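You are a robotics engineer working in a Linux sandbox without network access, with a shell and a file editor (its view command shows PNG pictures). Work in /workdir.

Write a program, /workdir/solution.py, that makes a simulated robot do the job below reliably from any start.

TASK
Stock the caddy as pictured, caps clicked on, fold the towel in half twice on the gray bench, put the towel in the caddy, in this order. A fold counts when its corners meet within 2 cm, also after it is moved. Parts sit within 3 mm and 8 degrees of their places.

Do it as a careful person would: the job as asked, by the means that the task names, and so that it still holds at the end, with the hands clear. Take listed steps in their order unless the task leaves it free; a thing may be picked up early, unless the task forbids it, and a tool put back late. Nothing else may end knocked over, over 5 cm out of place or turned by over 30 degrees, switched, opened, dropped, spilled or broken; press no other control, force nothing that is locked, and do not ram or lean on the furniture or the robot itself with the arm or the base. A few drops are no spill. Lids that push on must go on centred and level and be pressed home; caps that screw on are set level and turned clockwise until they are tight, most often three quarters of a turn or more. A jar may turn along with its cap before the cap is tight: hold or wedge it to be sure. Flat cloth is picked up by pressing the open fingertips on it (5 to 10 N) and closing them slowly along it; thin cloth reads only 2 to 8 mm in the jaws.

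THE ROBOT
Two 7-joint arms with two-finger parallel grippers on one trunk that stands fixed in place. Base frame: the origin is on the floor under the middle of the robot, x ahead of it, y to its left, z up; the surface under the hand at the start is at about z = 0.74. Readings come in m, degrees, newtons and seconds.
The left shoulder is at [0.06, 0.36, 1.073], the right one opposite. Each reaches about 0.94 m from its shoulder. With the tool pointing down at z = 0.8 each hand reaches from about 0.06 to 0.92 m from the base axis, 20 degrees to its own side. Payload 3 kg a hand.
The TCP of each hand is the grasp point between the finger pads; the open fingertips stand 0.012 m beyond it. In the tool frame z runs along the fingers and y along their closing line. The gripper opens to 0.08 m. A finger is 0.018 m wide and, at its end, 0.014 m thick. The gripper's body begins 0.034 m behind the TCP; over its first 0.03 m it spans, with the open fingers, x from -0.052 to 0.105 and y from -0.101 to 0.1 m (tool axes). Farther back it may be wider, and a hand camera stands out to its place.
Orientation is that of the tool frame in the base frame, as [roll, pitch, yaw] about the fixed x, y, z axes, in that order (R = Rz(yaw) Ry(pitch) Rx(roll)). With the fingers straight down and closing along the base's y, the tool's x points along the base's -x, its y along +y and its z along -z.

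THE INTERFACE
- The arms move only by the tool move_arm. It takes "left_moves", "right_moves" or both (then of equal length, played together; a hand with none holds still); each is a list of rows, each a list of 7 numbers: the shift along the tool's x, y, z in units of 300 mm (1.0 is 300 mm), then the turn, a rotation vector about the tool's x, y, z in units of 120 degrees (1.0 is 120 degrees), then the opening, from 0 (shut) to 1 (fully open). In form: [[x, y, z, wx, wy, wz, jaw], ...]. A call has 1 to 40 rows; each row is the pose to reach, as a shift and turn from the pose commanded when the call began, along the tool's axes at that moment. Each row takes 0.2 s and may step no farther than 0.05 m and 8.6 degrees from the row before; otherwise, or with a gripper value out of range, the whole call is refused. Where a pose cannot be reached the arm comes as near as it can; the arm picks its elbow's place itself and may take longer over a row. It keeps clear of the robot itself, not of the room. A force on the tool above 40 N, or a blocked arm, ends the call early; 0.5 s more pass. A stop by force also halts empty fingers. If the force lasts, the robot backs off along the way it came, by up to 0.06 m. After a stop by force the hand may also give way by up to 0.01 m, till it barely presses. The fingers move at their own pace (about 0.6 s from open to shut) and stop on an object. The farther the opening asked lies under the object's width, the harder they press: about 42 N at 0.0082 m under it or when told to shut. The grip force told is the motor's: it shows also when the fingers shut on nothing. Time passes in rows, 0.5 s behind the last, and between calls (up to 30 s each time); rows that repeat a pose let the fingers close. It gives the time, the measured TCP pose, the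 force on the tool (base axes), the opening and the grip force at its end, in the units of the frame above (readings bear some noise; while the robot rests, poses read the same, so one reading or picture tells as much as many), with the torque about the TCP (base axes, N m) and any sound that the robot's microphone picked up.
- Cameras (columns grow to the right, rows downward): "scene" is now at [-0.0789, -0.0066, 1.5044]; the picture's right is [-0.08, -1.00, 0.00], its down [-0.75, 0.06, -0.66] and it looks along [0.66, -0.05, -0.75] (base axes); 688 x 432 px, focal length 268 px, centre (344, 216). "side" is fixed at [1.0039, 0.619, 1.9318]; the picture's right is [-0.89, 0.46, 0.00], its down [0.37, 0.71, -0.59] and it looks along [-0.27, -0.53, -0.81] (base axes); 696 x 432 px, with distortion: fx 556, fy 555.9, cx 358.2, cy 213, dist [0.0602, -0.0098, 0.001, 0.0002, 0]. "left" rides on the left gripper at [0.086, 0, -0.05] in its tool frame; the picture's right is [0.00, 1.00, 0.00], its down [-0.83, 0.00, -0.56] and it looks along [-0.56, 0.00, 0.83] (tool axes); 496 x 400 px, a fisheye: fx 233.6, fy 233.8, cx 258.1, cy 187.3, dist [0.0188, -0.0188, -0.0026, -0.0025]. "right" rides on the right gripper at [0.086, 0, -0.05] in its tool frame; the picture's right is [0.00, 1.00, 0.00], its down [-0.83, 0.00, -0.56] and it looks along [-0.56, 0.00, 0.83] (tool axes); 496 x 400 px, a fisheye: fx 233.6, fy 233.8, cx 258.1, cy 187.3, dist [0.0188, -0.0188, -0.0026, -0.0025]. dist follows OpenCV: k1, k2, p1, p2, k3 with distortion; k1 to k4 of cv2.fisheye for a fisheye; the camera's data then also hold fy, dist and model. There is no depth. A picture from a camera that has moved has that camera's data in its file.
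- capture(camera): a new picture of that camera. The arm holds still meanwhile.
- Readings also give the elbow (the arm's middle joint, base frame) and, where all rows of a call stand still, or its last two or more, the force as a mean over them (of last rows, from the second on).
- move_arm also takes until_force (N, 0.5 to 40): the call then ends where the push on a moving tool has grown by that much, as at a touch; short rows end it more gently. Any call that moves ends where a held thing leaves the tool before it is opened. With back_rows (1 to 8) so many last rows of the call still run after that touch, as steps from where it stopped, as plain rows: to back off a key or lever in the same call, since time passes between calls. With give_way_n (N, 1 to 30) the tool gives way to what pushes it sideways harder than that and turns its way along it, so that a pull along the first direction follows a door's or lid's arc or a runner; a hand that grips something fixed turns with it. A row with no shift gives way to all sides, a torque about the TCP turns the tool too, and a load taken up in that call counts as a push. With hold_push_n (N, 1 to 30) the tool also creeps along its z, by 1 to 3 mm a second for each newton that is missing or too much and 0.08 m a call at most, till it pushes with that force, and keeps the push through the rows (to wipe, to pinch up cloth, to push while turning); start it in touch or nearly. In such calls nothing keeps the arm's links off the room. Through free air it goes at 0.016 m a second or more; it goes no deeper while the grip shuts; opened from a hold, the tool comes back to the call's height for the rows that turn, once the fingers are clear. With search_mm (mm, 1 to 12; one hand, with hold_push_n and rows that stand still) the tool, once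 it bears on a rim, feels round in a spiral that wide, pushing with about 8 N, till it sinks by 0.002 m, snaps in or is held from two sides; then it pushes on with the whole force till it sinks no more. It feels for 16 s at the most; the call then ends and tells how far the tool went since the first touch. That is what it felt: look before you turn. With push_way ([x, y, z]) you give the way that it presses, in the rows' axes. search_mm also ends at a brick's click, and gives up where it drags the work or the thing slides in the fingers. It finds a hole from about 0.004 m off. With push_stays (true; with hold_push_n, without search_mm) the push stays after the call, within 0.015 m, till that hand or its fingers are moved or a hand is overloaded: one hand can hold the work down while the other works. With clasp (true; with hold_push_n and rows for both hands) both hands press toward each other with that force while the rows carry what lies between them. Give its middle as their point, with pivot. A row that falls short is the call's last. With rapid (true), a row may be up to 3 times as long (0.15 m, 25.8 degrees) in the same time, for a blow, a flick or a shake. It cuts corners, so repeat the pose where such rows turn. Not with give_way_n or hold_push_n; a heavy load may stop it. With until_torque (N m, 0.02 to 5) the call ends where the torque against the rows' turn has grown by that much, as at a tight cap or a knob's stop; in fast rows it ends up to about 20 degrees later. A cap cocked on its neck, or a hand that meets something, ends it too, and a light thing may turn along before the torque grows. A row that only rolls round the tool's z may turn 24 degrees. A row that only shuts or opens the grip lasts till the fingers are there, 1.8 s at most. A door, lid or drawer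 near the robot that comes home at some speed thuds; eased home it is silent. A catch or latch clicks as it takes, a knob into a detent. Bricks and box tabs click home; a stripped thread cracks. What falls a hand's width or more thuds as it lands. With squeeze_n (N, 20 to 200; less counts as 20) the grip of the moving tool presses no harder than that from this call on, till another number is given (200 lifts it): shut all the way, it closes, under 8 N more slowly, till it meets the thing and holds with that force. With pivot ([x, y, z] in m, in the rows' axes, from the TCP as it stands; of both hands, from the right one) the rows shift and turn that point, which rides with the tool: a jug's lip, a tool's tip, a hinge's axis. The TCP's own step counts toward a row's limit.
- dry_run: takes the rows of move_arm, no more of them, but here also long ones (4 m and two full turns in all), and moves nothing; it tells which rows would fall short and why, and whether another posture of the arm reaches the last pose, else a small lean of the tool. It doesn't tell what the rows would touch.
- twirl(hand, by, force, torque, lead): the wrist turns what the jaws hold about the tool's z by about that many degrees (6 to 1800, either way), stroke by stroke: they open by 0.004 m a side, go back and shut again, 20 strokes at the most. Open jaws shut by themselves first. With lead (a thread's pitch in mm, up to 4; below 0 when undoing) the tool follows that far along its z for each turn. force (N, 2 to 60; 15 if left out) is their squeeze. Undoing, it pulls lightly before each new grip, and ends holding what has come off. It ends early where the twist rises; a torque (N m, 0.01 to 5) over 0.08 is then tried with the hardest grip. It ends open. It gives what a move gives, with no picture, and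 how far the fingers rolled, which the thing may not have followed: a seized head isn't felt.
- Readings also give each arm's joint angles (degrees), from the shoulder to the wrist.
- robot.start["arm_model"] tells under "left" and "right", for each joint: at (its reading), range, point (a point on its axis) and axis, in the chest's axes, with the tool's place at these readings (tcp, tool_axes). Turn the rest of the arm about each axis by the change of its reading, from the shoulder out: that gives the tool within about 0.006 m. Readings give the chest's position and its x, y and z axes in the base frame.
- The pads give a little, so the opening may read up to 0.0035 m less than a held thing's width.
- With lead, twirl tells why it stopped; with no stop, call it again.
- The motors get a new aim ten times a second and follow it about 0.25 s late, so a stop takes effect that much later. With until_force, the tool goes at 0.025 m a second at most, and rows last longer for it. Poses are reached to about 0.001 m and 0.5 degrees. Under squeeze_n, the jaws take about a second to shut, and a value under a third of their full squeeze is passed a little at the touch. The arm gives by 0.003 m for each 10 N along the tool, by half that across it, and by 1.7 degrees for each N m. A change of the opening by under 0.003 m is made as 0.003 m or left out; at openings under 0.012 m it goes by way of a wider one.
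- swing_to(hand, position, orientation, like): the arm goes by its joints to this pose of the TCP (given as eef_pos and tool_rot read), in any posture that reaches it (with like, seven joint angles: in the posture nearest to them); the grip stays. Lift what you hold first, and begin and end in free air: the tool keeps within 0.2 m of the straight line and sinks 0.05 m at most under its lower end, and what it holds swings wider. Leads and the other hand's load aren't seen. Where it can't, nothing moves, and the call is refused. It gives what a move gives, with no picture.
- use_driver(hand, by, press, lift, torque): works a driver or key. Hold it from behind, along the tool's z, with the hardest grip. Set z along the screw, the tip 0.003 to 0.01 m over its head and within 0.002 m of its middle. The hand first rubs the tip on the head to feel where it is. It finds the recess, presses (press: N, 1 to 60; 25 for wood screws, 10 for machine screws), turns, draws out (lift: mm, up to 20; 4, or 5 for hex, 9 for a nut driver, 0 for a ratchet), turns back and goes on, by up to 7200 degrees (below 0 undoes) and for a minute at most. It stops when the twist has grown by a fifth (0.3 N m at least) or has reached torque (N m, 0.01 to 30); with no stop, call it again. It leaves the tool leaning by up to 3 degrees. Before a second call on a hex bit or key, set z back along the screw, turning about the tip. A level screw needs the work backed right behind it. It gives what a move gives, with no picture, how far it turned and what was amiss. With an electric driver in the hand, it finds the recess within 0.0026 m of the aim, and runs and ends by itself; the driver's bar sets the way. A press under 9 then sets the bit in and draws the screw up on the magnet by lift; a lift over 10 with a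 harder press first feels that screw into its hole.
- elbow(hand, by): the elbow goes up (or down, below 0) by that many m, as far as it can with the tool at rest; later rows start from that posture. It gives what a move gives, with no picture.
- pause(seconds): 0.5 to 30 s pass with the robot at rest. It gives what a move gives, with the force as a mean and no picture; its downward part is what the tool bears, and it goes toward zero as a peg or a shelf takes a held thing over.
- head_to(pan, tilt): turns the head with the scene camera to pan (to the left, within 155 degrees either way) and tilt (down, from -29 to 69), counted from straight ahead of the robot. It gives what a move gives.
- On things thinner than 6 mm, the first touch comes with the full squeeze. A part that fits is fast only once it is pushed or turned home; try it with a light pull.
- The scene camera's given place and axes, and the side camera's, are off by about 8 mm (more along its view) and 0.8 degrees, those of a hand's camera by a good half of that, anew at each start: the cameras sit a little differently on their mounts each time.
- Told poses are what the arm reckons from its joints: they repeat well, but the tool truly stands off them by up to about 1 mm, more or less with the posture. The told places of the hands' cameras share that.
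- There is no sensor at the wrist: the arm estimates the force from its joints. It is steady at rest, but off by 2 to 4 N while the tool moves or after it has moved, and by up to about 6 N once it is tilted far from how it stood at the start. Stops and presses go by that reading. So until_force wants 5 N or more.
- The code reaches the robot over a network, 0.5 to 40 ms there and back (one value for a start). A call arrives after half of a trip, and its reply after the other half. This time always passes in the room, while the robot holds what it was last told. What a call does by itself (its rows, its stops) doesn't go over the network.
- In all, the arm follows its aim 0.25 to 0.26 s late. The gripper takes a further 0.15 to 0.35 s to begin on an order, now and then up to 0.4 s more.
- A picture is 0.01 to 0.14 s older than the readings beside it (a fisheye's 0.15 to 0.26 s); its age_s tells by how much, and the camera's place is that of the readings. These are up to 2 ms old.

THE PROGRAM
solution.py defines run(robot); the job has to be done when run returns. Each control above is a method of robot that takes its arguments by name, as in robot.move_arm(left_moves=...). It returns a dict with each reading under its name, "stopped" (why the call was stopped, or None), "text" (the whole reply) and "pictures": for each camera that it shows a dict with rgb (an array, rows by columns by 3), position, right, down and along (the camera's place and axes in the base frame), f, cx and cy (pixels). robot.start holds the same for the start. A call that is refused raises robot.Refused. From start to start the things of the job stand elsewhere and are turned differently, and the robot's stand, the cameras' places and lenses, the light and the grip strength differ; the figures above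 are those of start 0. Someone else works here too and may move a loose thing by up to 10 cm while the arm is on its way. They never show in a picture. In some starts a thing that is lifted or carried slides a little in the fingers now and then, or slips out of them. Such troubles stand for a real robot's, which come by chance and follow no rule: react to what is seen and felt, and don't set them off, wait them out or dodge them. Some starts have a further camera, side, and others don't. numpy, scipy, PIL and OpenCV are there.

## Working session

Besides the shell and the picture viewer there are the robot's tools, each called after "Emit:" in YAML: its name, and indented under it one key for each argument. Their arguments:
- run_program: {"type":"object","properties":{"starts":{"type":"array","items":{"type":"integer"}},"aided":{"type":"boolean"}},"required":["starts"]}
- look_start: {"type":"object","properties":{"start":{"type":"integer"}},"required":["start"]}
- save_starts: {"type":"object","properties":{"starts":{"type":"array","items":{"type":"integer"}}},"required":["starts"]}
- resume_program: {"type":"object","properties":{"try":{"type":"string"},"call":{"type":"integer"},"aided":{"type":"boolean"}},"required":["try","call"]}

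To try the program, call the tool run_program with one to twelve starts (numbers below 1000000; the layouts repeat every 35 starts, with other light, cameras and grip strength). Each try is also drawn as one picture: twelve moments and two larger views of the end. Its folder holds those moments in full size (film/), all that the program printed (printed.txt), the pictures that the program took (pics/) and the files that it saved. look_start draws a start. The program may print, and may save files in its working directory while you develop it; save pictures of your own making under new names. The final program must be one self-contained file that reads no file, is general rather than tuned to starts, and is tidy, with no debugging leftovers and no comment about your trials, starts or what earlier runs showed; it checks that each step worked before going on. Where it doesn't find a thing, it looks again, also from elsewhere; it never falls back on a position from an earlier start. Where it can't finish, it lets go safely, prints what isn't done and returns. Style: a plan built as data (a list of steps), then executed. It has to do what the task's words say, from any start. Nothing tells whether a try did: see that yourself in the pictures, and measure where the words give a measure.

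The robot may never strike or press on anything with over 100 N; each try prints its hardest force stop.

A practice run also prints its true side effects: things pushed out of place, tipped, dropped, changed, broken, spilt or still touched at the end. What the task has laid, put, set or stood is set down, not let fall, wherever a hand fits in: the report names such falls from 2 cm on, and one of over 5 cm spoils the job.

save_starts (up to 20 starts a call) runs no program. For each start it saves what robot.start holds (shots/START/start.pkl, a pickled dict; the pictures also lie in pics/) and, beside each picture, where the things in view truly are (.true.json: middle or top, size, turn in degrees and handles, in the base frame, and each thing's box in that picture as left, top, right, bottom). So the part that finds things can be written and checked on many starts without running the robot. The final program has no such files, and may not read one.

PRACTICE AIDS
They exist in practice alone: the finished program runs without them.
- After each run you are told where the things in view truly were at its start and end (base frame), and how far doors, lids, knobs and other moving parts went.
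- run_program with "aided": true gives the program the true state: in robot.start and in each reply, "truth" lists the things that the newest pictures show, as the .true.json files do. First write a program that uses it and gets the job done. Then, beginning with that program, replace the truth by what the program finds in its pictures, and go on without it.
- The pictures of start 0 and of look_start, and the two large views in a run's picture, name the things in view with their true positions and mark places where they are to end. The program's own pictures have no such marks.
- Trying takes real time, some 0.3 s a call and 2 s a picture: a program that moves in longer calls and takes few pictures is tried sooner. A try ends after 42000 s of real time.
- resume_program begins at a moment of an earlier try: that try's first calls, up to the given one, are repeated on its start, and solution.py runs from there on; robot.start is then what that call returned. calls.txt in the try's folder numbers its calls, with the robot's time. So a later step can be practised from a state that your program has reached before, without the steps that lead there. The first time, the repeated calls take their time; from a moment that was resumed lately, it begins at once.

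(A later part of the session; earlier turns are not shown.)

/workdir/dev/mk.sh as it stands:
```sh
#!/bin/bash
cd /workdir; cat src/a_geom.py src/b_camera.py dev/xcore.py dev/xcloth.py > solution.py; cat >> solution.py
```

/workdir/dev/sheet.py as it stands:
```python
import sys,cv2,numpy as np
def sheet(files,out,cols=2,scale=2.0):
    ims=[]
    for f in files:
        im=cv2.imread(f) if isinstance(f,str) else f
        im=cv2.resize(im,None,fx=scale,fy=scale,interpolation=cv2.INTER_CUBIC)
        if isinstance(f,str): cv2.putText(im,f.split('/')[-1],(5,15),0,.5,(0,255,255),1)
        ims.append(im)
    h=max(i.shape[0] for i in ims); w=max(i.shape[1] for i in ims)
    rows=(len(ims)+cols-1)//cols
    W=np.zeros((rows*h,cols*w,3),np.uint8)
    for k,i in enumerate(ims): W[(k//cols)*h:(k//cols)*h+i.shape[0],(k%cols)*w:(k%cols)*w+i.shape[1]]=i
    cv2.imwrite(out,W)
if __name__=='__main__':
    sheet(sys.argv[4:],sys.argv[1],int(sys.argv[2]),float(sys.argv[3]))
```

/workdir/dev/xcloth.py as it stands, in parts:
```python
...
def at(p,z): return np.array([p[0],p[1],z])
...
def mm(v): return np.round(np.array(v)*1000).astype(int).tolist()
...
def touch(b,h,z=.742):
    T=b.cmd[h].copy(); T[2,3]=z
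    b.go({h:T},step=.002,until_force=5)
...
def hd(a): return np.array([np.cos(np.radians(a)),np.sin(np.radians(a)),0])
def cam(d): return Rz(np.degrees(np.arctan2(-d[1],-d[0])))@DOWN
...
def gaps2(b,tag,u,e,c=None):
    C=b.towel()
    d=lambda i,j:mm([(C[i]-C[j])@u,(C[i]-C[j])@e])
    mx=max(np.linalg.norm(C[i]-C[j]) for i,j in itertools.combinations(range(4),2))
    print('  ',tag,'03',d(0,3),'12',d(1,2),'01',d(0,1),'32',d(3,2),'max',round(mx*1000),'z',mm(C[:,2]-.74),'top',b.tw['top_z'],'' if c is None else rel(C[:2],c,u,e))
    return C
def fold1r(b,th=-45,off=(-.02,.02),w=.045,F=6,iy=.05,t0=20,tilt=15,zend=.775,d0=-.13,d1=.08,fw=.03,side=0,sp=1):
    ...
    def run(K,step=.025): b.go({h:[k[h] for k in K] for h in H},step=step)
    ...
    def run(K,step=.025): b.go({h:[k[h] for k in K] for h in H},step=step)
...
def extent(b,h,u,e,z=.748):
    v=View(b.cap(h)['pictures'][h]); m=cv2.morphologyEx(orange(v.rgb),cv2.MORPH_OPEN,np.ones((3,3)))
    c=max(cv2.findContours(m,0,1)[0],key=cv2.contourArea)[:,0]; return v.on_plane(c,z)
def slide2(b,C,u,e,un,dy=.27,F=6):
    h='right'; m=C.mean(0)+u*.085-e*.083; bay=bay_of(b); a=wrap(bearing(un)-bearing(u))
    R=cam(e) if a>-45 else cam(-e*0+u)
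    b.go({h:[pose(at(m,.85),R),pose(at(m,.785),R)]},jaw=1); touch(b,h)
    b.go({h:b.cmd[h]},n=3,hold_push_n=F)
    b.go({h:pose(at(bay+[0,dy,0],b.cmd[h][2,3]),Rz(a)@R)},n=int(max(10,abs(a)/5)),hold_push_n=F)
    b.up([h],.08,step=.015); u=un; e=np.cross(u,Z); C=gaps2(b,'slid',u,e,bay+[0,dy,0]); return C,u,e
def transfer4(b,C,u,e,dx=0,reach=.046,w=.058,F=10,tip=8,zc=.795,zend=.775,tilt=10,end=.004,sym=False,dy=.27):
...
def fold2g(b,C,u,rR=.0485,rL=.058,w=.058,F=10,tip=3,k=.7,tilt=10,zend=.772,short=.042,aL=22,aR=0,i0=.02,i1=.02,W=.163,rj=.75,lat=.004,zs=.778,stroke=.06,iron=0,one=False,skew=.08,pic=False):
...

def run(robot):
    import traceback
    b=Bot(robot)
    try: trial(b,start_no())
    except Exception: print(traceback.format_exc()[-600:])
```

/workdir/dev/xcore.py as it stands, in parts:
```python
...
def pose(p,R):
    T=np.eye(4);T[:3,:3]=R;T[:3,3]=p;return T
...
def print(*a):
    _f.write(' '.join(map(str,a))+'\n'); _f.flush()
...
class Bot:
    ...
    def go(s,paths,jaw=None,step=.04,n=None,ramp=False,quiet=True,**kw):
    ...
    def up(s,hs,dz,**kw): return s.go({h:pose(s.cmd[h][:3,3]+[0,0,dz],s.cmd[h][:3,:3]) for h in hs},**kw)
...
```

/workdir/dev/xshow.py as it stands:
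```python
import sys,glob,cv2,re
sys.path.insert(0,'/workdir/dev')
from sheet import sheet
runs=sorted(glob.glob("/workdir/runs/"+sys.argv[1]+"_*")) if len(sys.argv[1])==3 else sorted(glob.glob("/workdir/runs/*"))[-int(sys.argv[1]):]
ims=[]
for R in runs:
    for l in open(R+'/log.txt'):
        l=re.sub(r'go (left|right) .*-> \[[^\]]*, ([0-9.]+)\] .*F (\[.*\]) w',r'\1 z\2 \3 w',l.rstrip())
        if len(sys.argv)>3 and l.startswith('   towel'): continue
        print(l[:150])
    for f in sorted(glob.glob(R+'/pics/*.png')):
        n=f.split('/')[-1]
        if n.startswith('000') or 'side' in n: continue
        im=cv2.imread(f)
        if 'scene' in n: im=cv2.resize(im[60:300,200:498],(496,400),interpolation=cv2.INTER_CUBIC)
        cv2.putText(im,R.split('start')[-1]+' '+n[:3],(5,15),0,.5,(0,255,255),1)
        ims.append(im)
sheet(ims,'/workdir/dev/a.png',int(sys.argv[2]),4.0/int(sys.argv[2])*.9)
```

Emit:
run_program:
  starts: [56,91,126,161,196,231,266,301]
  aided: true

```text
start 56: the program ran to its end; ended at 74 s after 32 calls; force stops 0; side effects: none; picture: runs/033_start56/film.png
truly, at the start (base frame, m): polish bottle middle [0.456, 0.285, 0.795], turned -171.0 degrees; cleaner bottle middle [0.526, 0.227, 0.795], turned -155.0 degrees; red buffing block middle [0.635, 0.286, 0.752], turned 112.0 degrees; blue buffing block middle [0.41, 0.26, 0.782], turned 111.0 degrees; black bottle cap middle [0.555, 0.343, 0.76], turned 122.0 degrees; black bottle cap middle [0.38, 0.314, 0.76], turned 120.0 degrees; towel middle [0.517, -0.071, 0.741], its own corners [[0.343, 0.109, 0.741], [0.342, -0.233, 0.741], [0.683, -0.243, 0.741], [0.684, 0.1, 0.741]], 100% lying open; gray bench top [0.697, -0.07, 0.74], turned 90.0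 degrees; caddy top [0.531, -0.4, 0.746], turned -90.0 degrees; care goods board middle [0.472, 0.258, 0.746], turned -81.0 degrees; caddy middle [0.502, -0.4, 0.752], turned -90.0 degrees; towel tub middle [0.767, 0.415, 0.77], turned -107.0 degrees; care kit leaflet middle [0.855, -0.105, 0.873], turned -97.0 degrees
truly, at the end (base frame, m): polish bottle middle [0.456, 0.285, 0.795], turned -171.0 degrees; cleaner bottle middle [0.526, 0.227, 0.795], turned -155.0 degrees; red buffing block middle [0.635, 0.286, 0.752], turned 112.0 degrees; blue buffing block middle [0.41, 0.26, 0.782], turned 111.0 degrees; black bottle cap middle [0.555, 0.343, 0.76], turned 122.0 degrees; black bottle cap middle [0.38, 0.314, 0.76], turned 120.0 degrees; towel middle [0.438, -0.108, 0.746], its own corners [[0.397, -0.212, 0.754], [0.397, -0.205, 0.741], [0.395, -0.213, 0.742], [0.382, -0.21, 0.745]], 27% lying open; gray bench top [0.697, -0.07, 0.74], turned 90.0 degrees; caddy top [0.531, -0.4, 0.746], turned -90.0 degrees; caddy middle [0.502, -0.4, 0.752], turned -90.0 degrees; care goods board middle [0.472, 0.258, 0.746], turned -81.0 degrees; towel tub middle [0.767, 0.415, 0.77], turned -107.0 degrees; care kit leaflet middle [0.855, -0.105, 0.873], turned -97.0 degrees

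start 91: the program ran to its end; ended at 67 s after 32 calls; force stops 0; side effects: none; picture: runs/033_start91/film.png
truly, at the start (base frame, m): polish bottle middle [0.456, 0.285, 0.795], turned -171.0 degrees; cleaner bottle middle [0.526, 0.227, 0.795], turned -155.0 degrees; red buffing block middle [0.635, 0.286, 0.752], turned 112.0 degrees; blue buffing block middle [0.41, 0.26, 0.782], turned 111.0 degrees; black bottle cap middle [0.555, 0.343, 0.76], turned 122.0 degrees; black bottle cap middle [0.38, 0.314, 0.76], turned 120.0 degrees; towel middle [0.517, -0.071, 0.741], its own corners [[0.343, 0.109, 0.741], [0.342, -0.233, 0.741], [0.683, -0.243, 0.741], [0.684, 0.1, 0.741]], 100% lying open; gray bench top [0.697, -0.07, 0.74], turned 90.0 degrees; caddy top [0.531, -0.4, 0.746], turned -90.0 degrees; care goods board middle [0.472, 0.258, 0.746], turned -81.0 degrees; caddy middle [0.502, -0.4, 0.752], turned -90.0 degrees; towel tub middle [0.767, 0.415, 0.77], turned -107.0 degrees; care kit leaflet middle [0.855, -0.105, 0.873], turned -97.0 degrees
truly, at the end (base frame, m): polish bottle middle [0.456, 0.285, 0.795], turned -171.0 degrees; cleaner bottle middle [0.526, 0.227, 0.795], turned -155.0 degrees; red buffing block middle [0.635, 0.286, 0.752], turned 112.0 degrees; blue buffing block middle [0.41, 0.26, 0.782], turned 111.0 degrees; black bottle cap middle [0.555, 0.343, 0.76], turned 122.0 degrees; black bottle cap middle [0.38, 0.314, 0.76], turned 120.0 degrees; towel middle [0.438, -0.102, 0.746], its own corners [[0.399, -0.205, 0.753], [0.398, -0.201, 0.741], [0.391, -0.206, 0.743], [0.393, -0.209, 0.746]], 28% lying open; gray bench top [0.697, -0.07, 0.74], turned 90.0 degrees; caddy top [0.531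, -0.4, 0.746], turned -90.0 degrees; caddy middle [0.502, -0.4, 0.752], turned -90.0 degrees; care goods board middle [0.472, 0.258, 0.746], turned -81.0 degrees; towel tub middle [0.767, 0.415, 0.77], turned -107.0 degrees; care kit leaflet middle [0.855, -0.105, 0.873], turned -97.0 degrees

start 126: the program ran to its end; ended at 68 s after 32 calls; force stops 0; side effects: none; picture: runs/033_start126/film.png
truly, at the start (base frame, m): polish bottle middle [0.456, 0.285, 0.795], turned -171.0 degrees; cleaner bottle middle [0.526, 0.227, 0.795], turned -155.0 degrees; red buffing block middle [0.635, 0.286, 0.752], turned 112.0 degrees; blue buffing block middle [0.41, 0.26, 0.782], turned 111.0 degrees; black bottle cap middle [0.555, 0.343, 0.76], turned 122.0 degrees; black bottle cap middle [0.38, 0.314, 0.76], turned 120.0 degrees; towel middle [0.517, -0.071, 0.741], its own corners [[0.343, 0.109, 0.741], [0.342, -0.233, 0.741], [0.683, -0.243, 0.741], [0.684, 0.1, 0.741]], 100% lying open; gray bench top [0.697, -0.07, 0.74], turned 90.0 degrees; caddy top [0.531, -0.4, 0.746], turned -90.0 degrees; care goods board middle [0.472, 0.258, 0.746], turned -81.0 degrees; caddy middle [0.502, -0.4, 0.752], turned -90.0 degrees; towel tub middle [0.767, 0.415, 0.77], turned -107.0 degrees; care kit leaflet middle [0.855, -0.105, 0.873], turned -97.0 degrees
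truly, at the end (base frame, m): polish bottle middle [0.456, 0.285, 0.795], turned -171.0 degrees; cleaner bottle middle [0.526, 0.227, 0.795], turned -155.0 degrees; red buffing block middle [0.635, 0.286, 0.752], turned 112.0 degrees; blue buffing block middle [0.41, 0.26, 0.782], turned 111.0 degrees; black bottle cap middle [0.555, 0.343, 0.76], turned 122.0 degrees; black bottle cap middle [0.38, 0.314, 0.76], turned 120.0 degrees; towel middle [0.38, -0.117, 0.746], its own corners [[0.354, -0.221, 0.751], [0.355, -0.225, 0.741], [0.349, -0.232, 0.742], [0.344, -0.221, 0.744]], 28% lying open; gray bench top [0.697, -0.07, 0.74], turned 90.0 degrees; caddy top [0.531, -0.4, 0.746], turned -90.0 degrees; caddy middle [0.502, -0.4, 0.752], turned -90.0 degrees; care goods board middle [0.472, 0.258, 0.746], turned -81.0 degrees; towel tub middle [0.767, 0.415, 0.77], turned -107.0 degrees; care kit leaflet middle [0.855, -0.105, 0.873], turned -97.0 degrees

start 161: the program ran to its end; ended at 65 s after 31 calls; force stops 0; side effects: none; picture: runs/033_start161/film.png
truly, at the start (base frame, m): polish bottle middle [0.456, 0.285, 0.795], turned -171.0 degrees; cleaner bottle middle [0.526, 0.227, 0.795], turned -155.0 degrees; red buffing block middle [0.635, 0.286, 0.752], turned 112.0 degrees; blue buffing block middle [0.41, 0.26, 0.782], turned 111.0 degrees; black bottle cap middle [0.555, 0.343, 0.76], turned 122.0 degrees; black bottle cap middle [0.38, 0.314, 0.76], turned 120.0 degrees; towel middle [0.517, -0.071, 0.741], its own corners [[0.343, 0.109, 0.741], [0.342, -0.233, 0.741], [0.683, -0.243, 0.741], [0.684, 0.1, 0.741]], 100% lying open; gray bench top [0.697, -0.07, 0.74], turned 90.0 degrees; caddy top [0.531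, -0.4, 0.746], turned -90.0 degrees; care goods board middle [0.472, 0.258, 0.746], turned -81.0 degrees; caddy middle [0.502, -0.4, 0.752], turned -90.0 degrees; towel tub middle [0.767, 0.415, 0.77], turned -107.0 degrees; care kit leaflet middle [0.855, -0.105, 0.873], turned -97.0 degrees
truly, at the end (base frame, m): polish bottle middle [0.456, 0.285, 0.795], turned -171.0 degrees; cleaner bottle middle [0.526, 0.227, 0.795], turned -155.0 degrees; red buffing block middle [0.635, 0.286, 0.752], turned 112.0 degrees; blue buffing block middle [0.41, 0.26, 0.782], turned 111.0 degrees; black bottle cap middle [0.555, 0.343, 0.76], turned 122.0 degrees; black bottle cap middle [0.38, 0.314, 0.76], turned 120.0 degrees; towel middle [0.425, -0.105, 0.746], its own corners [[0.364, -0.2, 0.745], [0.369, -0.197, 0.741], [0.36, -0.201, 0.743], [0.358, -0.171, 0.744]], 28% lying open; gray bench top [0.697, -0.07, 0.74], turned 90.0 degrees; caddy top [0.531, -0.4, 0.746], turned -90.0 degrees; care goods board middle [0.472, 0.258, 0.746], turned -81.0 degrees; caddy middle [0.502, -0.4, 0.752], turned -90.0 degrees; towel tub middle [0.767, 0.415, 0.77], turned -107.0 degrees; care kit leaflet middle [0.855, -0.105, 0.873], turned -97.0 degrees

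start 196: the program ran to its end; ended at 70 s after 32 calls; force stops 0; side effects: none; picture: runs/033_start196/film.png
truly, at the start (base frame, m): polish bottle middle [0.456, 0.285, 0.795], turned -171.0 degrees; cleaner bottle middle [0.526, 0.227, 0.795], turned -155.0 degrees; red buffing block middle [0.635, 0.286, 0.752], turned 112.0 degrees; blue buffing block middle [0.41, 0.26, 0.782], turned 111.0 degrees; black bottle cap middle [0.555, 0.343, 0.76], turned 122.0 degrees; black bottle cap middle [0.38, 0.314, 0.76], turned 120.0 degrees; towel middle [0.517, -0.071, 0.741], its own corners [[0.343, 0.109, 0.741], [0.342, -0.233, 0.741], [0.683, -0.243, 0.741], [0.684, 0.1, 0.741]], 100% lying open; gray bench top [0.697, -0.07, 0.74], turned 90.0 degrees; caddy top [0.531, -0.4, 0.746], turned -90.0 degrees; care goods board middle [0.472, 0.258, 0.746], turned -81.0 degrees; caddy middle [0.502, -0.4, 0.752], turned -90.0 degrees; towel tub middle [0.767, 0.415, 0.77], turned -107.0 degrees; care kit leaflet middle [0.855, -0.105, 0.873], turned -97.0 degrees
truly, at the end (base frame, m): polish bottle middle [0.456, 0.285, 0.795], turned -171.0 degrees; cleaner bottle middle [0.526, 0.227, 0.795], turned -155.0 degrees; red buffing block middle [0.635, 0.286, 0.752], turned 112.0 degrees; blue buffing block middle [0.41, 0.26, 0.782], turned 111.0 degrees; black bottle cap middle [0.555, 0.343, 0.76], turned 122.0 degrees; black bottle cap middle [0.38, 0.314, 0.76], turned 120.0 degrees; towel middle [0.443, -0.115, 0.745], its own corners [[0.409, -0.217, 0.756], [0.4, -0.21, 0.741], [0.395, -0.22, 0.742], [0.384, -0.219, 0.744]], 28% lying open; gray bench top [0.697, -0.07, 0.74], turned 90.0 degrees; caddy top [0.531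, -0.4, 0.746], turned -90.0 degrees; caddy middle [0.502, -0.4, 0.752], turned -90.0 degrees; care goods board middle [0.472, 0.258, 0.746], turned -81.0 degrees; towel tub middle [0.767, 0.415, 0.77], turned -107.0 degrees; care kit leaflet middle [0.855, -0.105, 0.873], turned -97.0 degrees

start 231: the program ran to its end; ended at 67 s after 32 calls; force stops 0; side effects: none; picture: runs/033_start231/film.png
truly, at the start (base frame, m): polish bottle middle [0.456, 0.285, 0.795], turned -171.0 degrees; cleaner bottle middle [0.526, 0.227, 0.795], turned -155.0 degrees; red buffing block middle [0.635, 0.286, 0.752], turned 112.0 degrees; blue buffing block middle [0.41, 0.26, 0.782], turned 111.0 degrees; black bottle cap middle [0.555, 0.343, 0.76], turned 122.0 degrees; black bottle cap middle [0.38, 0.314, 0.76], turned 120.0 degrees; towel middle [0.517, -0.07, 0.741], its own corners [[0.343, 0.109, 0.741], [0.342, -0.233, 0.741], [0.683, -0.243, 0.741], [0.684, 0.101, 0.741]], 100% lying open; gray bench top [0.697, -0.07, 0.74], turned 90.0 degrees; caddy top [0.531, -0.4, 0.746], turned -90.0 degrees; care goods board middle [0.472, 0.258, 0.746], turned -81.0 degrees; caddy middle [0.502, -0.4, 0.752], turned -90.0 degrees; towel tub middle [0.767, 0.416, 0.77], turned -107.0 degrees; care kit leaflet middle [0.855, -0.105, 0.873], turned -97.0 degrees
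truly, at the end (base frame, m): polish bottle middle [0.456, 0.285, 0.795], turned -171.0 degrees; cleaner bottle middle [0.526, 0.227, 0.795], turned -155.0 degrees; red buffing block middle [0.635, 0.286, 0.752], turned 112.0 degrees; blue buffing block middle [0.41, 0.26, 0.782], turned 111.0 degrees; black bottle cap middle [0.555, 0.343, 0.76], turned 122.0 degrees; black bottle cap middle [0.38, 0.314, 0.76], turned 120.0 degrees; towel middle [0.428, -0.104, 0.746], its own corners [[0.389, -0.204, 0.754], [0.4, -0.204, 0.741], [0.395, -0.213, 0.742], [0.381, -0.218, 0.744]], 27% lying open; gray bench top [0.697, -0.07, 0.74], turned 90.0 degrees; caddy top [0.531, -0.4, 0.746], turned -90.0 degrees; caddy middle [0.502, -0.4, 0.752], turned -90.0 degrees; care goods board middle [0.472, 0.258, 0.746], turned -81.0 degrees; towel tub middle [0.767, 0.416, 0.77], turned -107.0 degrees; care kit leaflet middle [0.855, -0.105, 0.873], turned -97.0 degrees

start 266: the program ran to its end; ended at 71 s after 32 calls; force stops 0; side effects: none; picture: runs/033_start266/film.png
truly, at the start (base frame, m): polish bottle middle [0.456, 0.285, 0.795], turned -171.0 degrees; cleaner bottle middle [0.526, 0.227, 0.795], turned -155.0 degrees; red buffing block middle [0.635, 0.286, 0.752], turned 112.0 degrees; blue buffing block middle [0.41, 0.26, 0.782], turned 111.0 degrees; black bottle cap middle [0.555, 0.343, 0.76], turned 122.0 degrees; black bottle cap middle [0.38, 0.314, 0.76], turned 120.0 degrees; towel middle [0.517, -0.071, 0.741], its own corners [[0.343, 0.109, 0.741], [0.342, -0.233, 0.741], [0.683, -0.243, 0.741], [0.684, 0.1, 0.741]], 100% lying open; gray bench top [0.697, -0.07, 0.74], turned 90.0 degrees; caddy top [0.531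, -0.4, 0.746], turned -90.0 degrees; caddy middle [0.502, -0.4, 0.752], turned -90.0 degrees; care kit leaflet middle [0.855, -0.105, 0.873], turned -97.0 degrees; care goods board middle [0.472, 0.258, 0.746], turned -81.0 degrees; towel tub middle [0.767, 0.415, 0.77], turned -107.0 degrees
truly, at the end (base frame, m): polish bottle middle [0.456, 0.285, 0.795], turned -171.0 degrees; cleaner bottle middle [0.526, 0.227, 0.795], turned -155.0 degrees; red buffing block middle [0.635, 0.286, 0.752], turned 112.0 degrees; blue buffing block middle [0.41, 0.26, 0.782], turned 111.0 degrees; black bottle cap middle [0.555, 0.343, 0.76], turned 122.0 degrees; black bottle cap middle [0.38, 0.314, 0.76], turned 120.0 degrees; towel middle [0.41, -0.114, 0.746], its own corners [[0.36, -0.217, 0.755], [0.369, -0.21, 0.741], [0.361, -0.216, 0.742], [0.355, -0.216, 0.744]], 27% lying open; gray bench top [0.697, -0.07, 0.74], turned 90.0 degrees; caddy top [0.531, -0.4, 0.746], turned -90.0 degrees; care goods board middle [0.472, 0.258, 0.746], turned -81.0 degrees; caddy middle [0.502, -0.4, 0.752], turned -90.0 degrees; towel tub middle [0.767, 0.415, 0.77], turned -107.0 degrees; care kit leaflet middle [0.855, -0.105, 0.873], turned -97.0 degrees

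start 301: the program ran to its end; ended at 65 s after 31 calls; force stops 0; side effects: none; picture: runs/033_start301/film.png
truly, at the start (base frame, m): polish bottle middle [0.456, 0.285, 0.795], turned -171.0 degrees; cleaner bottle middle [0.526, 0.227, 0.795], turned -155.0 degrees; red buffing block middle [0.635, 0.286, 0.752], turned 112.0 degrees; blue buffing block middle [0.41, 0.26, 0.782], turned 111.0 degrees; black bottle cap middle [0.555, 0.343, 0.76], turned 122.0 degrees; black bottle cap middle [0.38, 0.314, 0.76], turned 120.0 degrees; towel middle [0.517, -0.07, 0.741], its own corners [[0.343, 0.109, 0.741], [0.342, -0.233, 0.741], [0.683, -0.243, 0.741], [0.684, 0.101, 0.741]], 100% lying open; gray bench top [0.697, -0.07, 0.74], turned 90.0 degrees; caddy top [0.531, -0.4, 0.746], turned -90.0 degrees; care goods board middle [0.472, 0.258, 0.746], turned -81.0 degrees; towel tub middle [0.767, 0.416, 0.77], turned -107.0 degrees; caddy middle [0.502, -0.4, 0.752], turned -90.0 degrees; care kit leaflet middle [0.855, -0.105, 0.873], turned -97.0 degrees
truly, at the end (base frame, m): polish bottle middle [0.456, 0.285, 0.795], turned -171.0 degrees; cleaner bottle middle [0.526, 0.227, 0.795], turned -155.0 degrees; red buffing block middle [0.635, 0.286, 0.752], turned 112.0 degrees; blue buffing block middle [0.41, 0.26, 0.782], turned 111.0 degrees; black bottle cap middle [0.555, 0.343, 0.76], turned 122.0 degrees; black bottle cap middle [0.38, 0.314, 0.76], turned 120.0 degrees; towel middle [0.417, -0.12, 0.749], its own corners [[0.347, -0.2, 0.741], [0.362, -0.201, 0.741], [0.354, -0.207, 0.742], [0.373, -0.197, 0.751]], 26% lying open; gray bench top [0.697, -0.07, 0.74], turned 90.0 degrees; caddy top [0.531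, -0.4, 0.746], turned -90.0 degrees; caddy middle [0.502, -0.4, 0.752], turned -90.0 degrees; care goods board middle [0.472, 0.258, 0.746], turned -81.0 degrees; towel tub middle [0.767, 0.416, 0.77], turned -107.0 degrees; care kit leaflet middle [0.855, -0.105, 0.873], turned -97.0 degrees
```

```bash
cd /workdir; python dev/xshow.py 033 4 | grep -v ' pinch\| f1 '
```

```text
P 126 {'i0': 0.03, 'i1': 0.042, 'tilt': 35, 'zend': 0.782, 'aL': 18, 'short': 0.036}
   ppinch [(0.0049, 24.4), (0.0032, 24.2)]
   moved [-38, 6, 6, -38] [-3, 3, 3, -7] z [2, 1, 2, 38]
   held 03 [28, 11] 12 [10, -3] 01 [45, 6] 32 [26, -8] max 61 z [30, 1, 2, 52] top 0.792
   w [0.0038, 0.0032]
    ["right hand out of reach, approached as far as the arm can: row 4 (row 4: the arm can't take that pose from this posture; short by 0.013 m and 6.
   open 03 [21, 1] 12 [8, -5] 01 [12, -6] 32 [-1, -12] max 29 z [20, 1, 2, 4] top 0.777
   iron 03 [9, 3] 12 [8, -5] 01 [0, -4] 32 [-1, -12] max 15 z [11, 1, 2, 4] top 0.777
P 161 {'one': True, 'i0': 0.083, 'tilt': 40, 'zend': 0.787, 'short': 0.036, 'lat': 0.012}
   ppinch [(0.0034, 29.3)]
   moved [-16, 5, 5, -12] [-46, 0, 1, -27] z [36, 1, 2, 36]
   held 03 [18, 24] 12 [10, -1] 01 [13, -10] 32 [5, -34] max 58 z [54, 1, 2, 11] top 0.798
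   w [0.0034]
   open 03 [8, 6] 12 [10, -1] 01 [3, -28] 32 [4, -35] max 35 z [9, 1, 2, 4] top 0.778
    ['right hand out of reach, approached as far as the arm can: row 1 (row 1: joint 5, 6 at its end (1 is at the shoulder); short by 0.028 m and 0.0 
   iron 03 [-4, 29] 12 [10, -1] 01 [-6, 1] 32 [8, -29] max 30 z [5, 1, 3, 4] top 0.771
P 196 {'aL': 15}
   ppinch [(0.0063, 37.3), (0.0033, 36.8)]
   moved [-46, 10, 13, -32] [-2, 5, 11, -12] z [3, 1, 3, 38]
   held 03 [5, 12] 12 [9, -8] 01 [41, 7] 32 [45, -12] max 68 z [17, 1, 2, 52] top 0.792
   w [0.0059, 0.0033]
   open 03 [32, 6] 12 [8, -8] 01 [14, 9] 32 [-10, -5] max 37 z [22, 1, 2, 4] top 0.767
   iron 03 [24, 7] 12 [8, -8] 01 [6, 10] 32 [-10, -5] max 28 z [16, 1, 2, 4] top 0.767
P 231 {'i0': 0.03, 'i1': 0.042}
   ppinch [(0.0031, 29.1), (0.0051, 7.1)]
   moved [-40, 4, 5, -30] [-7, 0, 1, -8] z [1, 1, 2, 35]
   held 03 [13, -2] 12 [8, -7] 01 [44, -2] 32 [39, -7] max 63 z [17, 1, 2, 51] top 0.791
   w [0.0031, 0.0037]
   open 03 [15, -11] 12 [8, -7] 01 [-8, -4] 32 [-15, 0] max 24 z [17, 1, 2, 4] top 0.77
   iron 03 [12, -10] 12 [8, -7] 01 [-10, -4] 32 [-15, 0] max 24 z [14, 1, 2, 4] top 0.77
P 266 {'i0': 0.03, 'i1': 0.042, 'tilt': 35, 'zend': 0.782, 'aL': 18, 'short': 0.036}
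   ppinch [(0.0085, 25.3), (0.0041, 9.0)]
   moved [-37, 4, 4, -38] [-3, 4, 4, -3] z [1, 1, 2, 36]
   held 03 [27, 7] 12 [9, -4] 01 [46, 5] 32 [28, -6] max 62 z [31, 1, 2, 52] top 0.792
   w [0.0046, 0.0036]
    ["right hand out of reach, approached as far as the arm can: row 4 (row 4: the arm can't take that pose from this posture; short by 0.013 m and 6.
   open 03 [17, 4] 12 [10, -3] 01 [1, 5] 32 [-6, -2] max 26 z [23, 1, 2, 4] top 0.78
   iron 03 [4, 3] 12 [10, -3] 01 [-11, 3] 32 [-6, -2] max 18 z [15, 1, 2, 4] top 0.78
P 301 {'one': True, 'i0': 0.083, 'tilt': 40, 'zend': 0.787, 'short': 0.036, 'lat': 0.012}
   ppinch [(0.004, 12.3)]
   moved [-17, 4, 4, -14] [-34, -1, -1, -28] z [20, 1, 2, 23]
   held 03 [-13, -2] 12 [9, -4] 01 [20, -5] 32 [42, -7] max 56 z [49, 1, 2, 25] top 0.809
   w [0.0036]
   open 03 [-27, -4] 12 [9, -4] 01 [4, -10] 32 [40, -11] max 45 z [26, 1, 2, 20] top 0.796
   iron 03 [-25, -6] 12 [10, -3] 01 [-14, -6] 32 [21, -3] max 28 z [1, 1, 2, 11] top 0.798
P 56 {'aL': 15}
   ppinch [(0.0105, 36.4), (0.0048, 11.2)]
   moved [-44, 8, 9, -30] [-2, 3, 3, -9] z [3, 1, 3, 36]
   held 03 [3, 11] 12 [5, -7] 01 [40, 4] 32 [42, -13] max 67 z [18, 1, 2, 52] top 0.792
   w [0.0101, 0.0038]
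   open 03 [16, 7] 12 [5, -7] 01 [0, 6] 32 [-11, -7] max 20 z [16, 1, 2, 5] top 0.773
   iron 03 [13, 7] 12 [5, -7] 01 [-2, 7] 32 [-11, -7] max 18 z [14, 1, 2, 5] top 0.773
P 91 {'i0': 0.03, 'i1': 0.042}
   ppinch [(0.0041, 9.2), (0.004, 6.5)]
   moved [-39, 4, 5, -31] [0, 0, 1, -1] z [2, 1, 2, 34]
   held 03 [20, 0] 12 [9, -2] 01 [45, 5] 32 [34, 3] max 57 z [20, 1, 2, 47] top 0.787
   w [0.0034, 0.0038]
   open 03 [10, -2] 12 [9, -2] 01 [3, 4] 32 [2, 4] max 19 z [18, 1, 3, 7] top 0.78
   iron 03 [7, -2] 12 [8, -2] 01 [0, 4] 32 [1, 4] max 13 z [13, 1, 3, 6] top 0.78
```

View /workdir/dev/a.png

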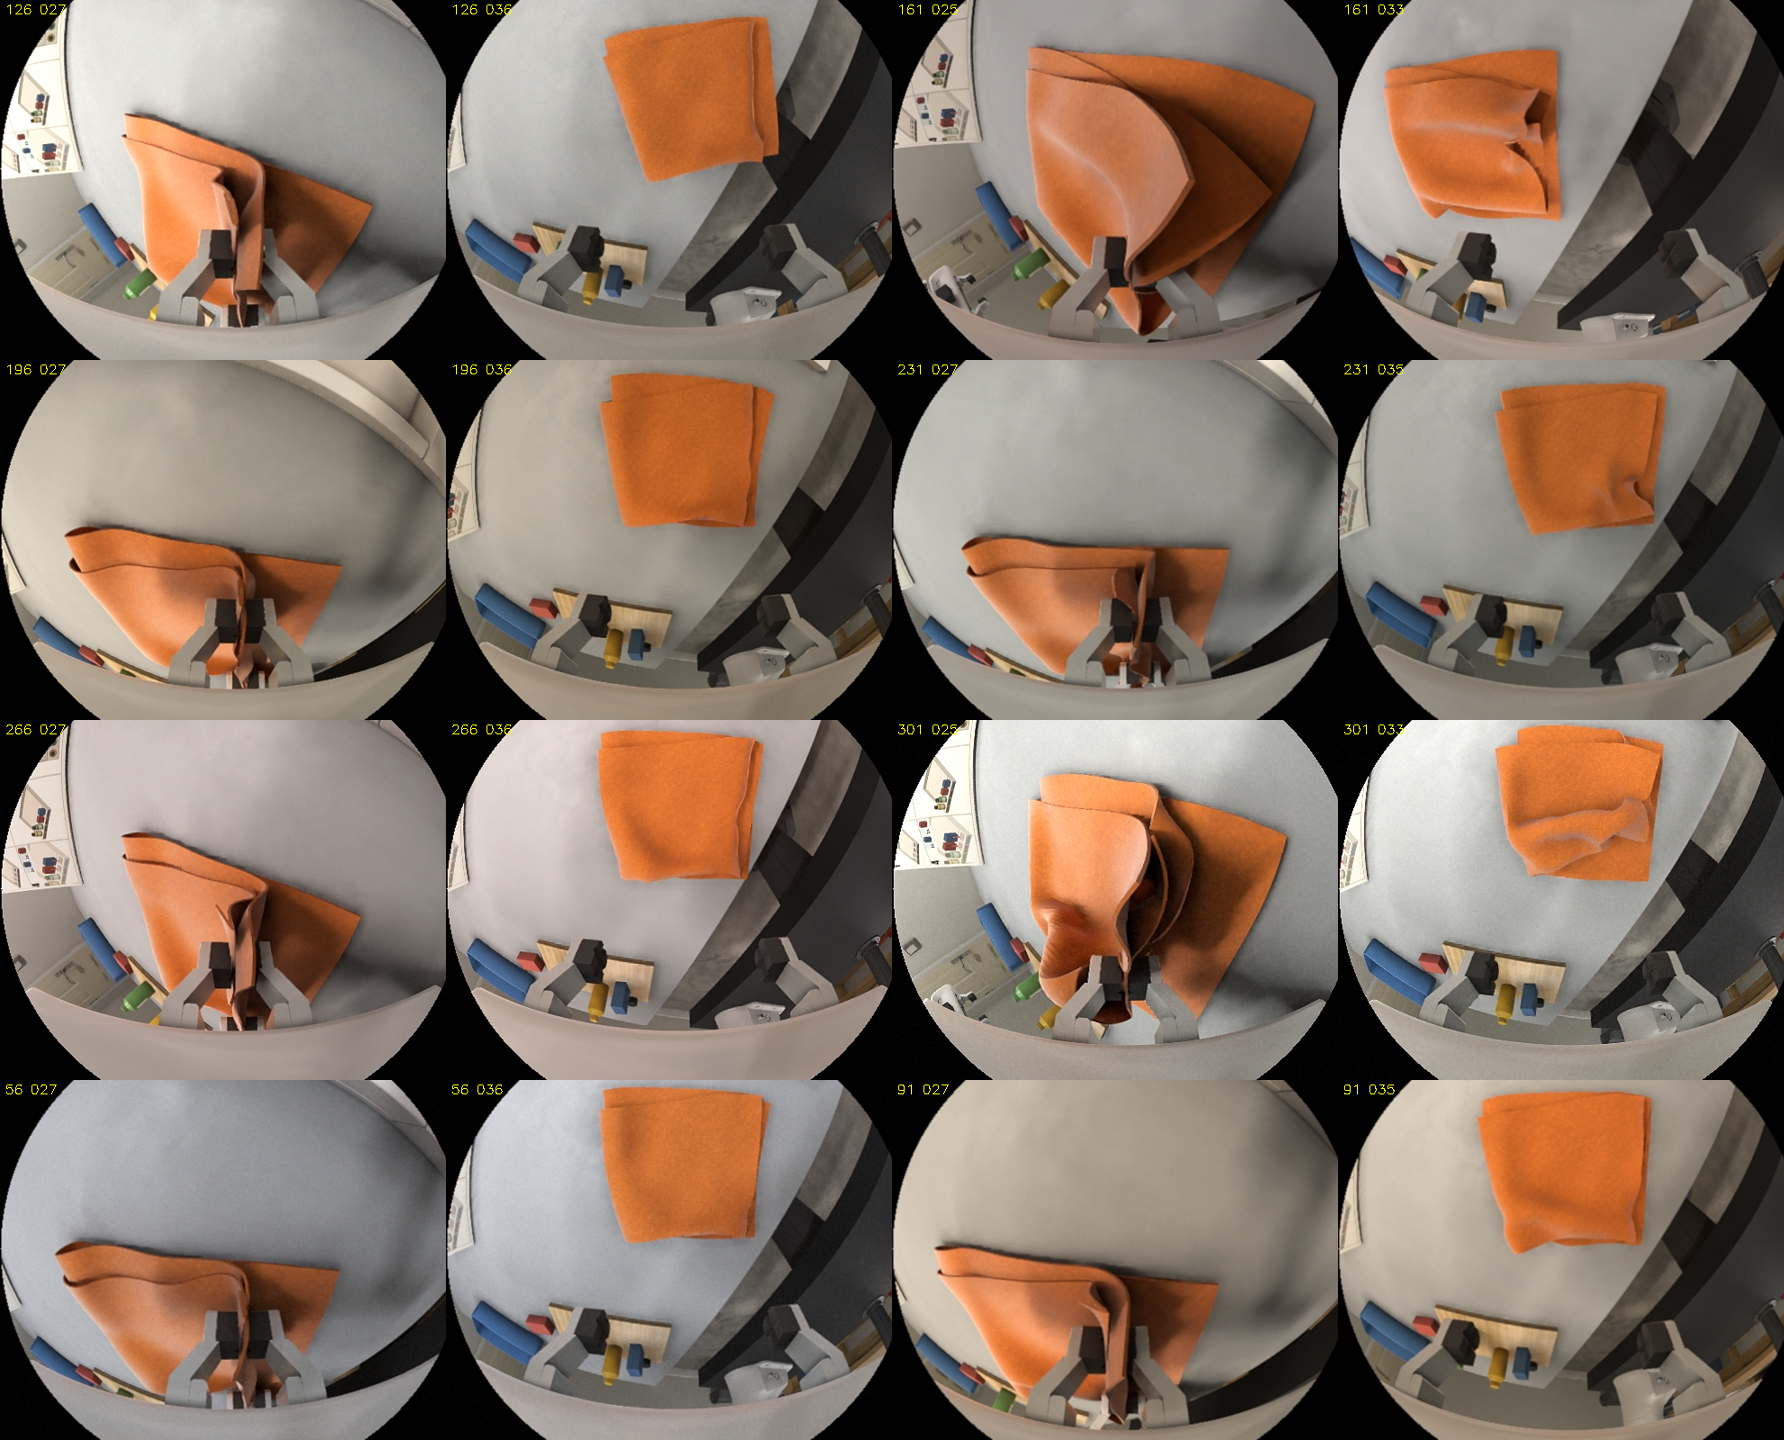

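```bash
cd /workdir; python - <<'E'
s=open('dev/xcloth.py').read()
add='''
def press(b,p,R,F=10,jaw=0,n=4,drag=None):
    h='right'; b.go({h:[pose(at(p,.83),R),pose(at(p,.785),R)]},jaw=jaw); touch(b,h); b.go({h:b.cmd[h]},n=n,hold_push_n=F)
    if drag is not None: b.go({h:pose(b.cmd[h][:3,3]+drag,R)},step=.008,hold_push_n=F)
    b.up([h],.06,step=.02)
def crease(b,C,u,e):
    P=extent(b,'right',u,e,.752); c=C.mean(0); s=(P-c)@u; t=-(P-c)@e
    return c+u*s[(t>.005)&(t<.04)].max()
'''
s=s.replace('\ndef run(robot):',add+'\ndef run(robot):')
open('dev/xcloth.py','w').write(s)
E
dev/mk.sh <<'E'
def trial(b,s):
    V=[dict(i0=.04,i1=.042,aL=22,aR=4),dict(i0=.037,i1=.038,aL=20)]
    p=V[(s//35-1)%2]
    print('P',s,p)
    C=fold1r(b,th=-70,iy=.035,off=(.01,-.02)); C,u,e=fold2g(b,C,hd(20),short=.044,**p)
    K=crease(b,C,u,e); print('   crease',mm((K-C[1])@u))
    press(b,K-u*.016-e*.015,cam(e)); C=gaps2(b,'crease',u,e)
    press(b,C[0]+u*.016-e*.02,cam(e),F=20,n=10); C=gaps2(b,'flap',u,e)
    C,u,e=slide2(b,C,u,e,hd(-90)); transfer4(b,C,u,e,reach=.04,sym=True)
E
```

```text
(no output)
```

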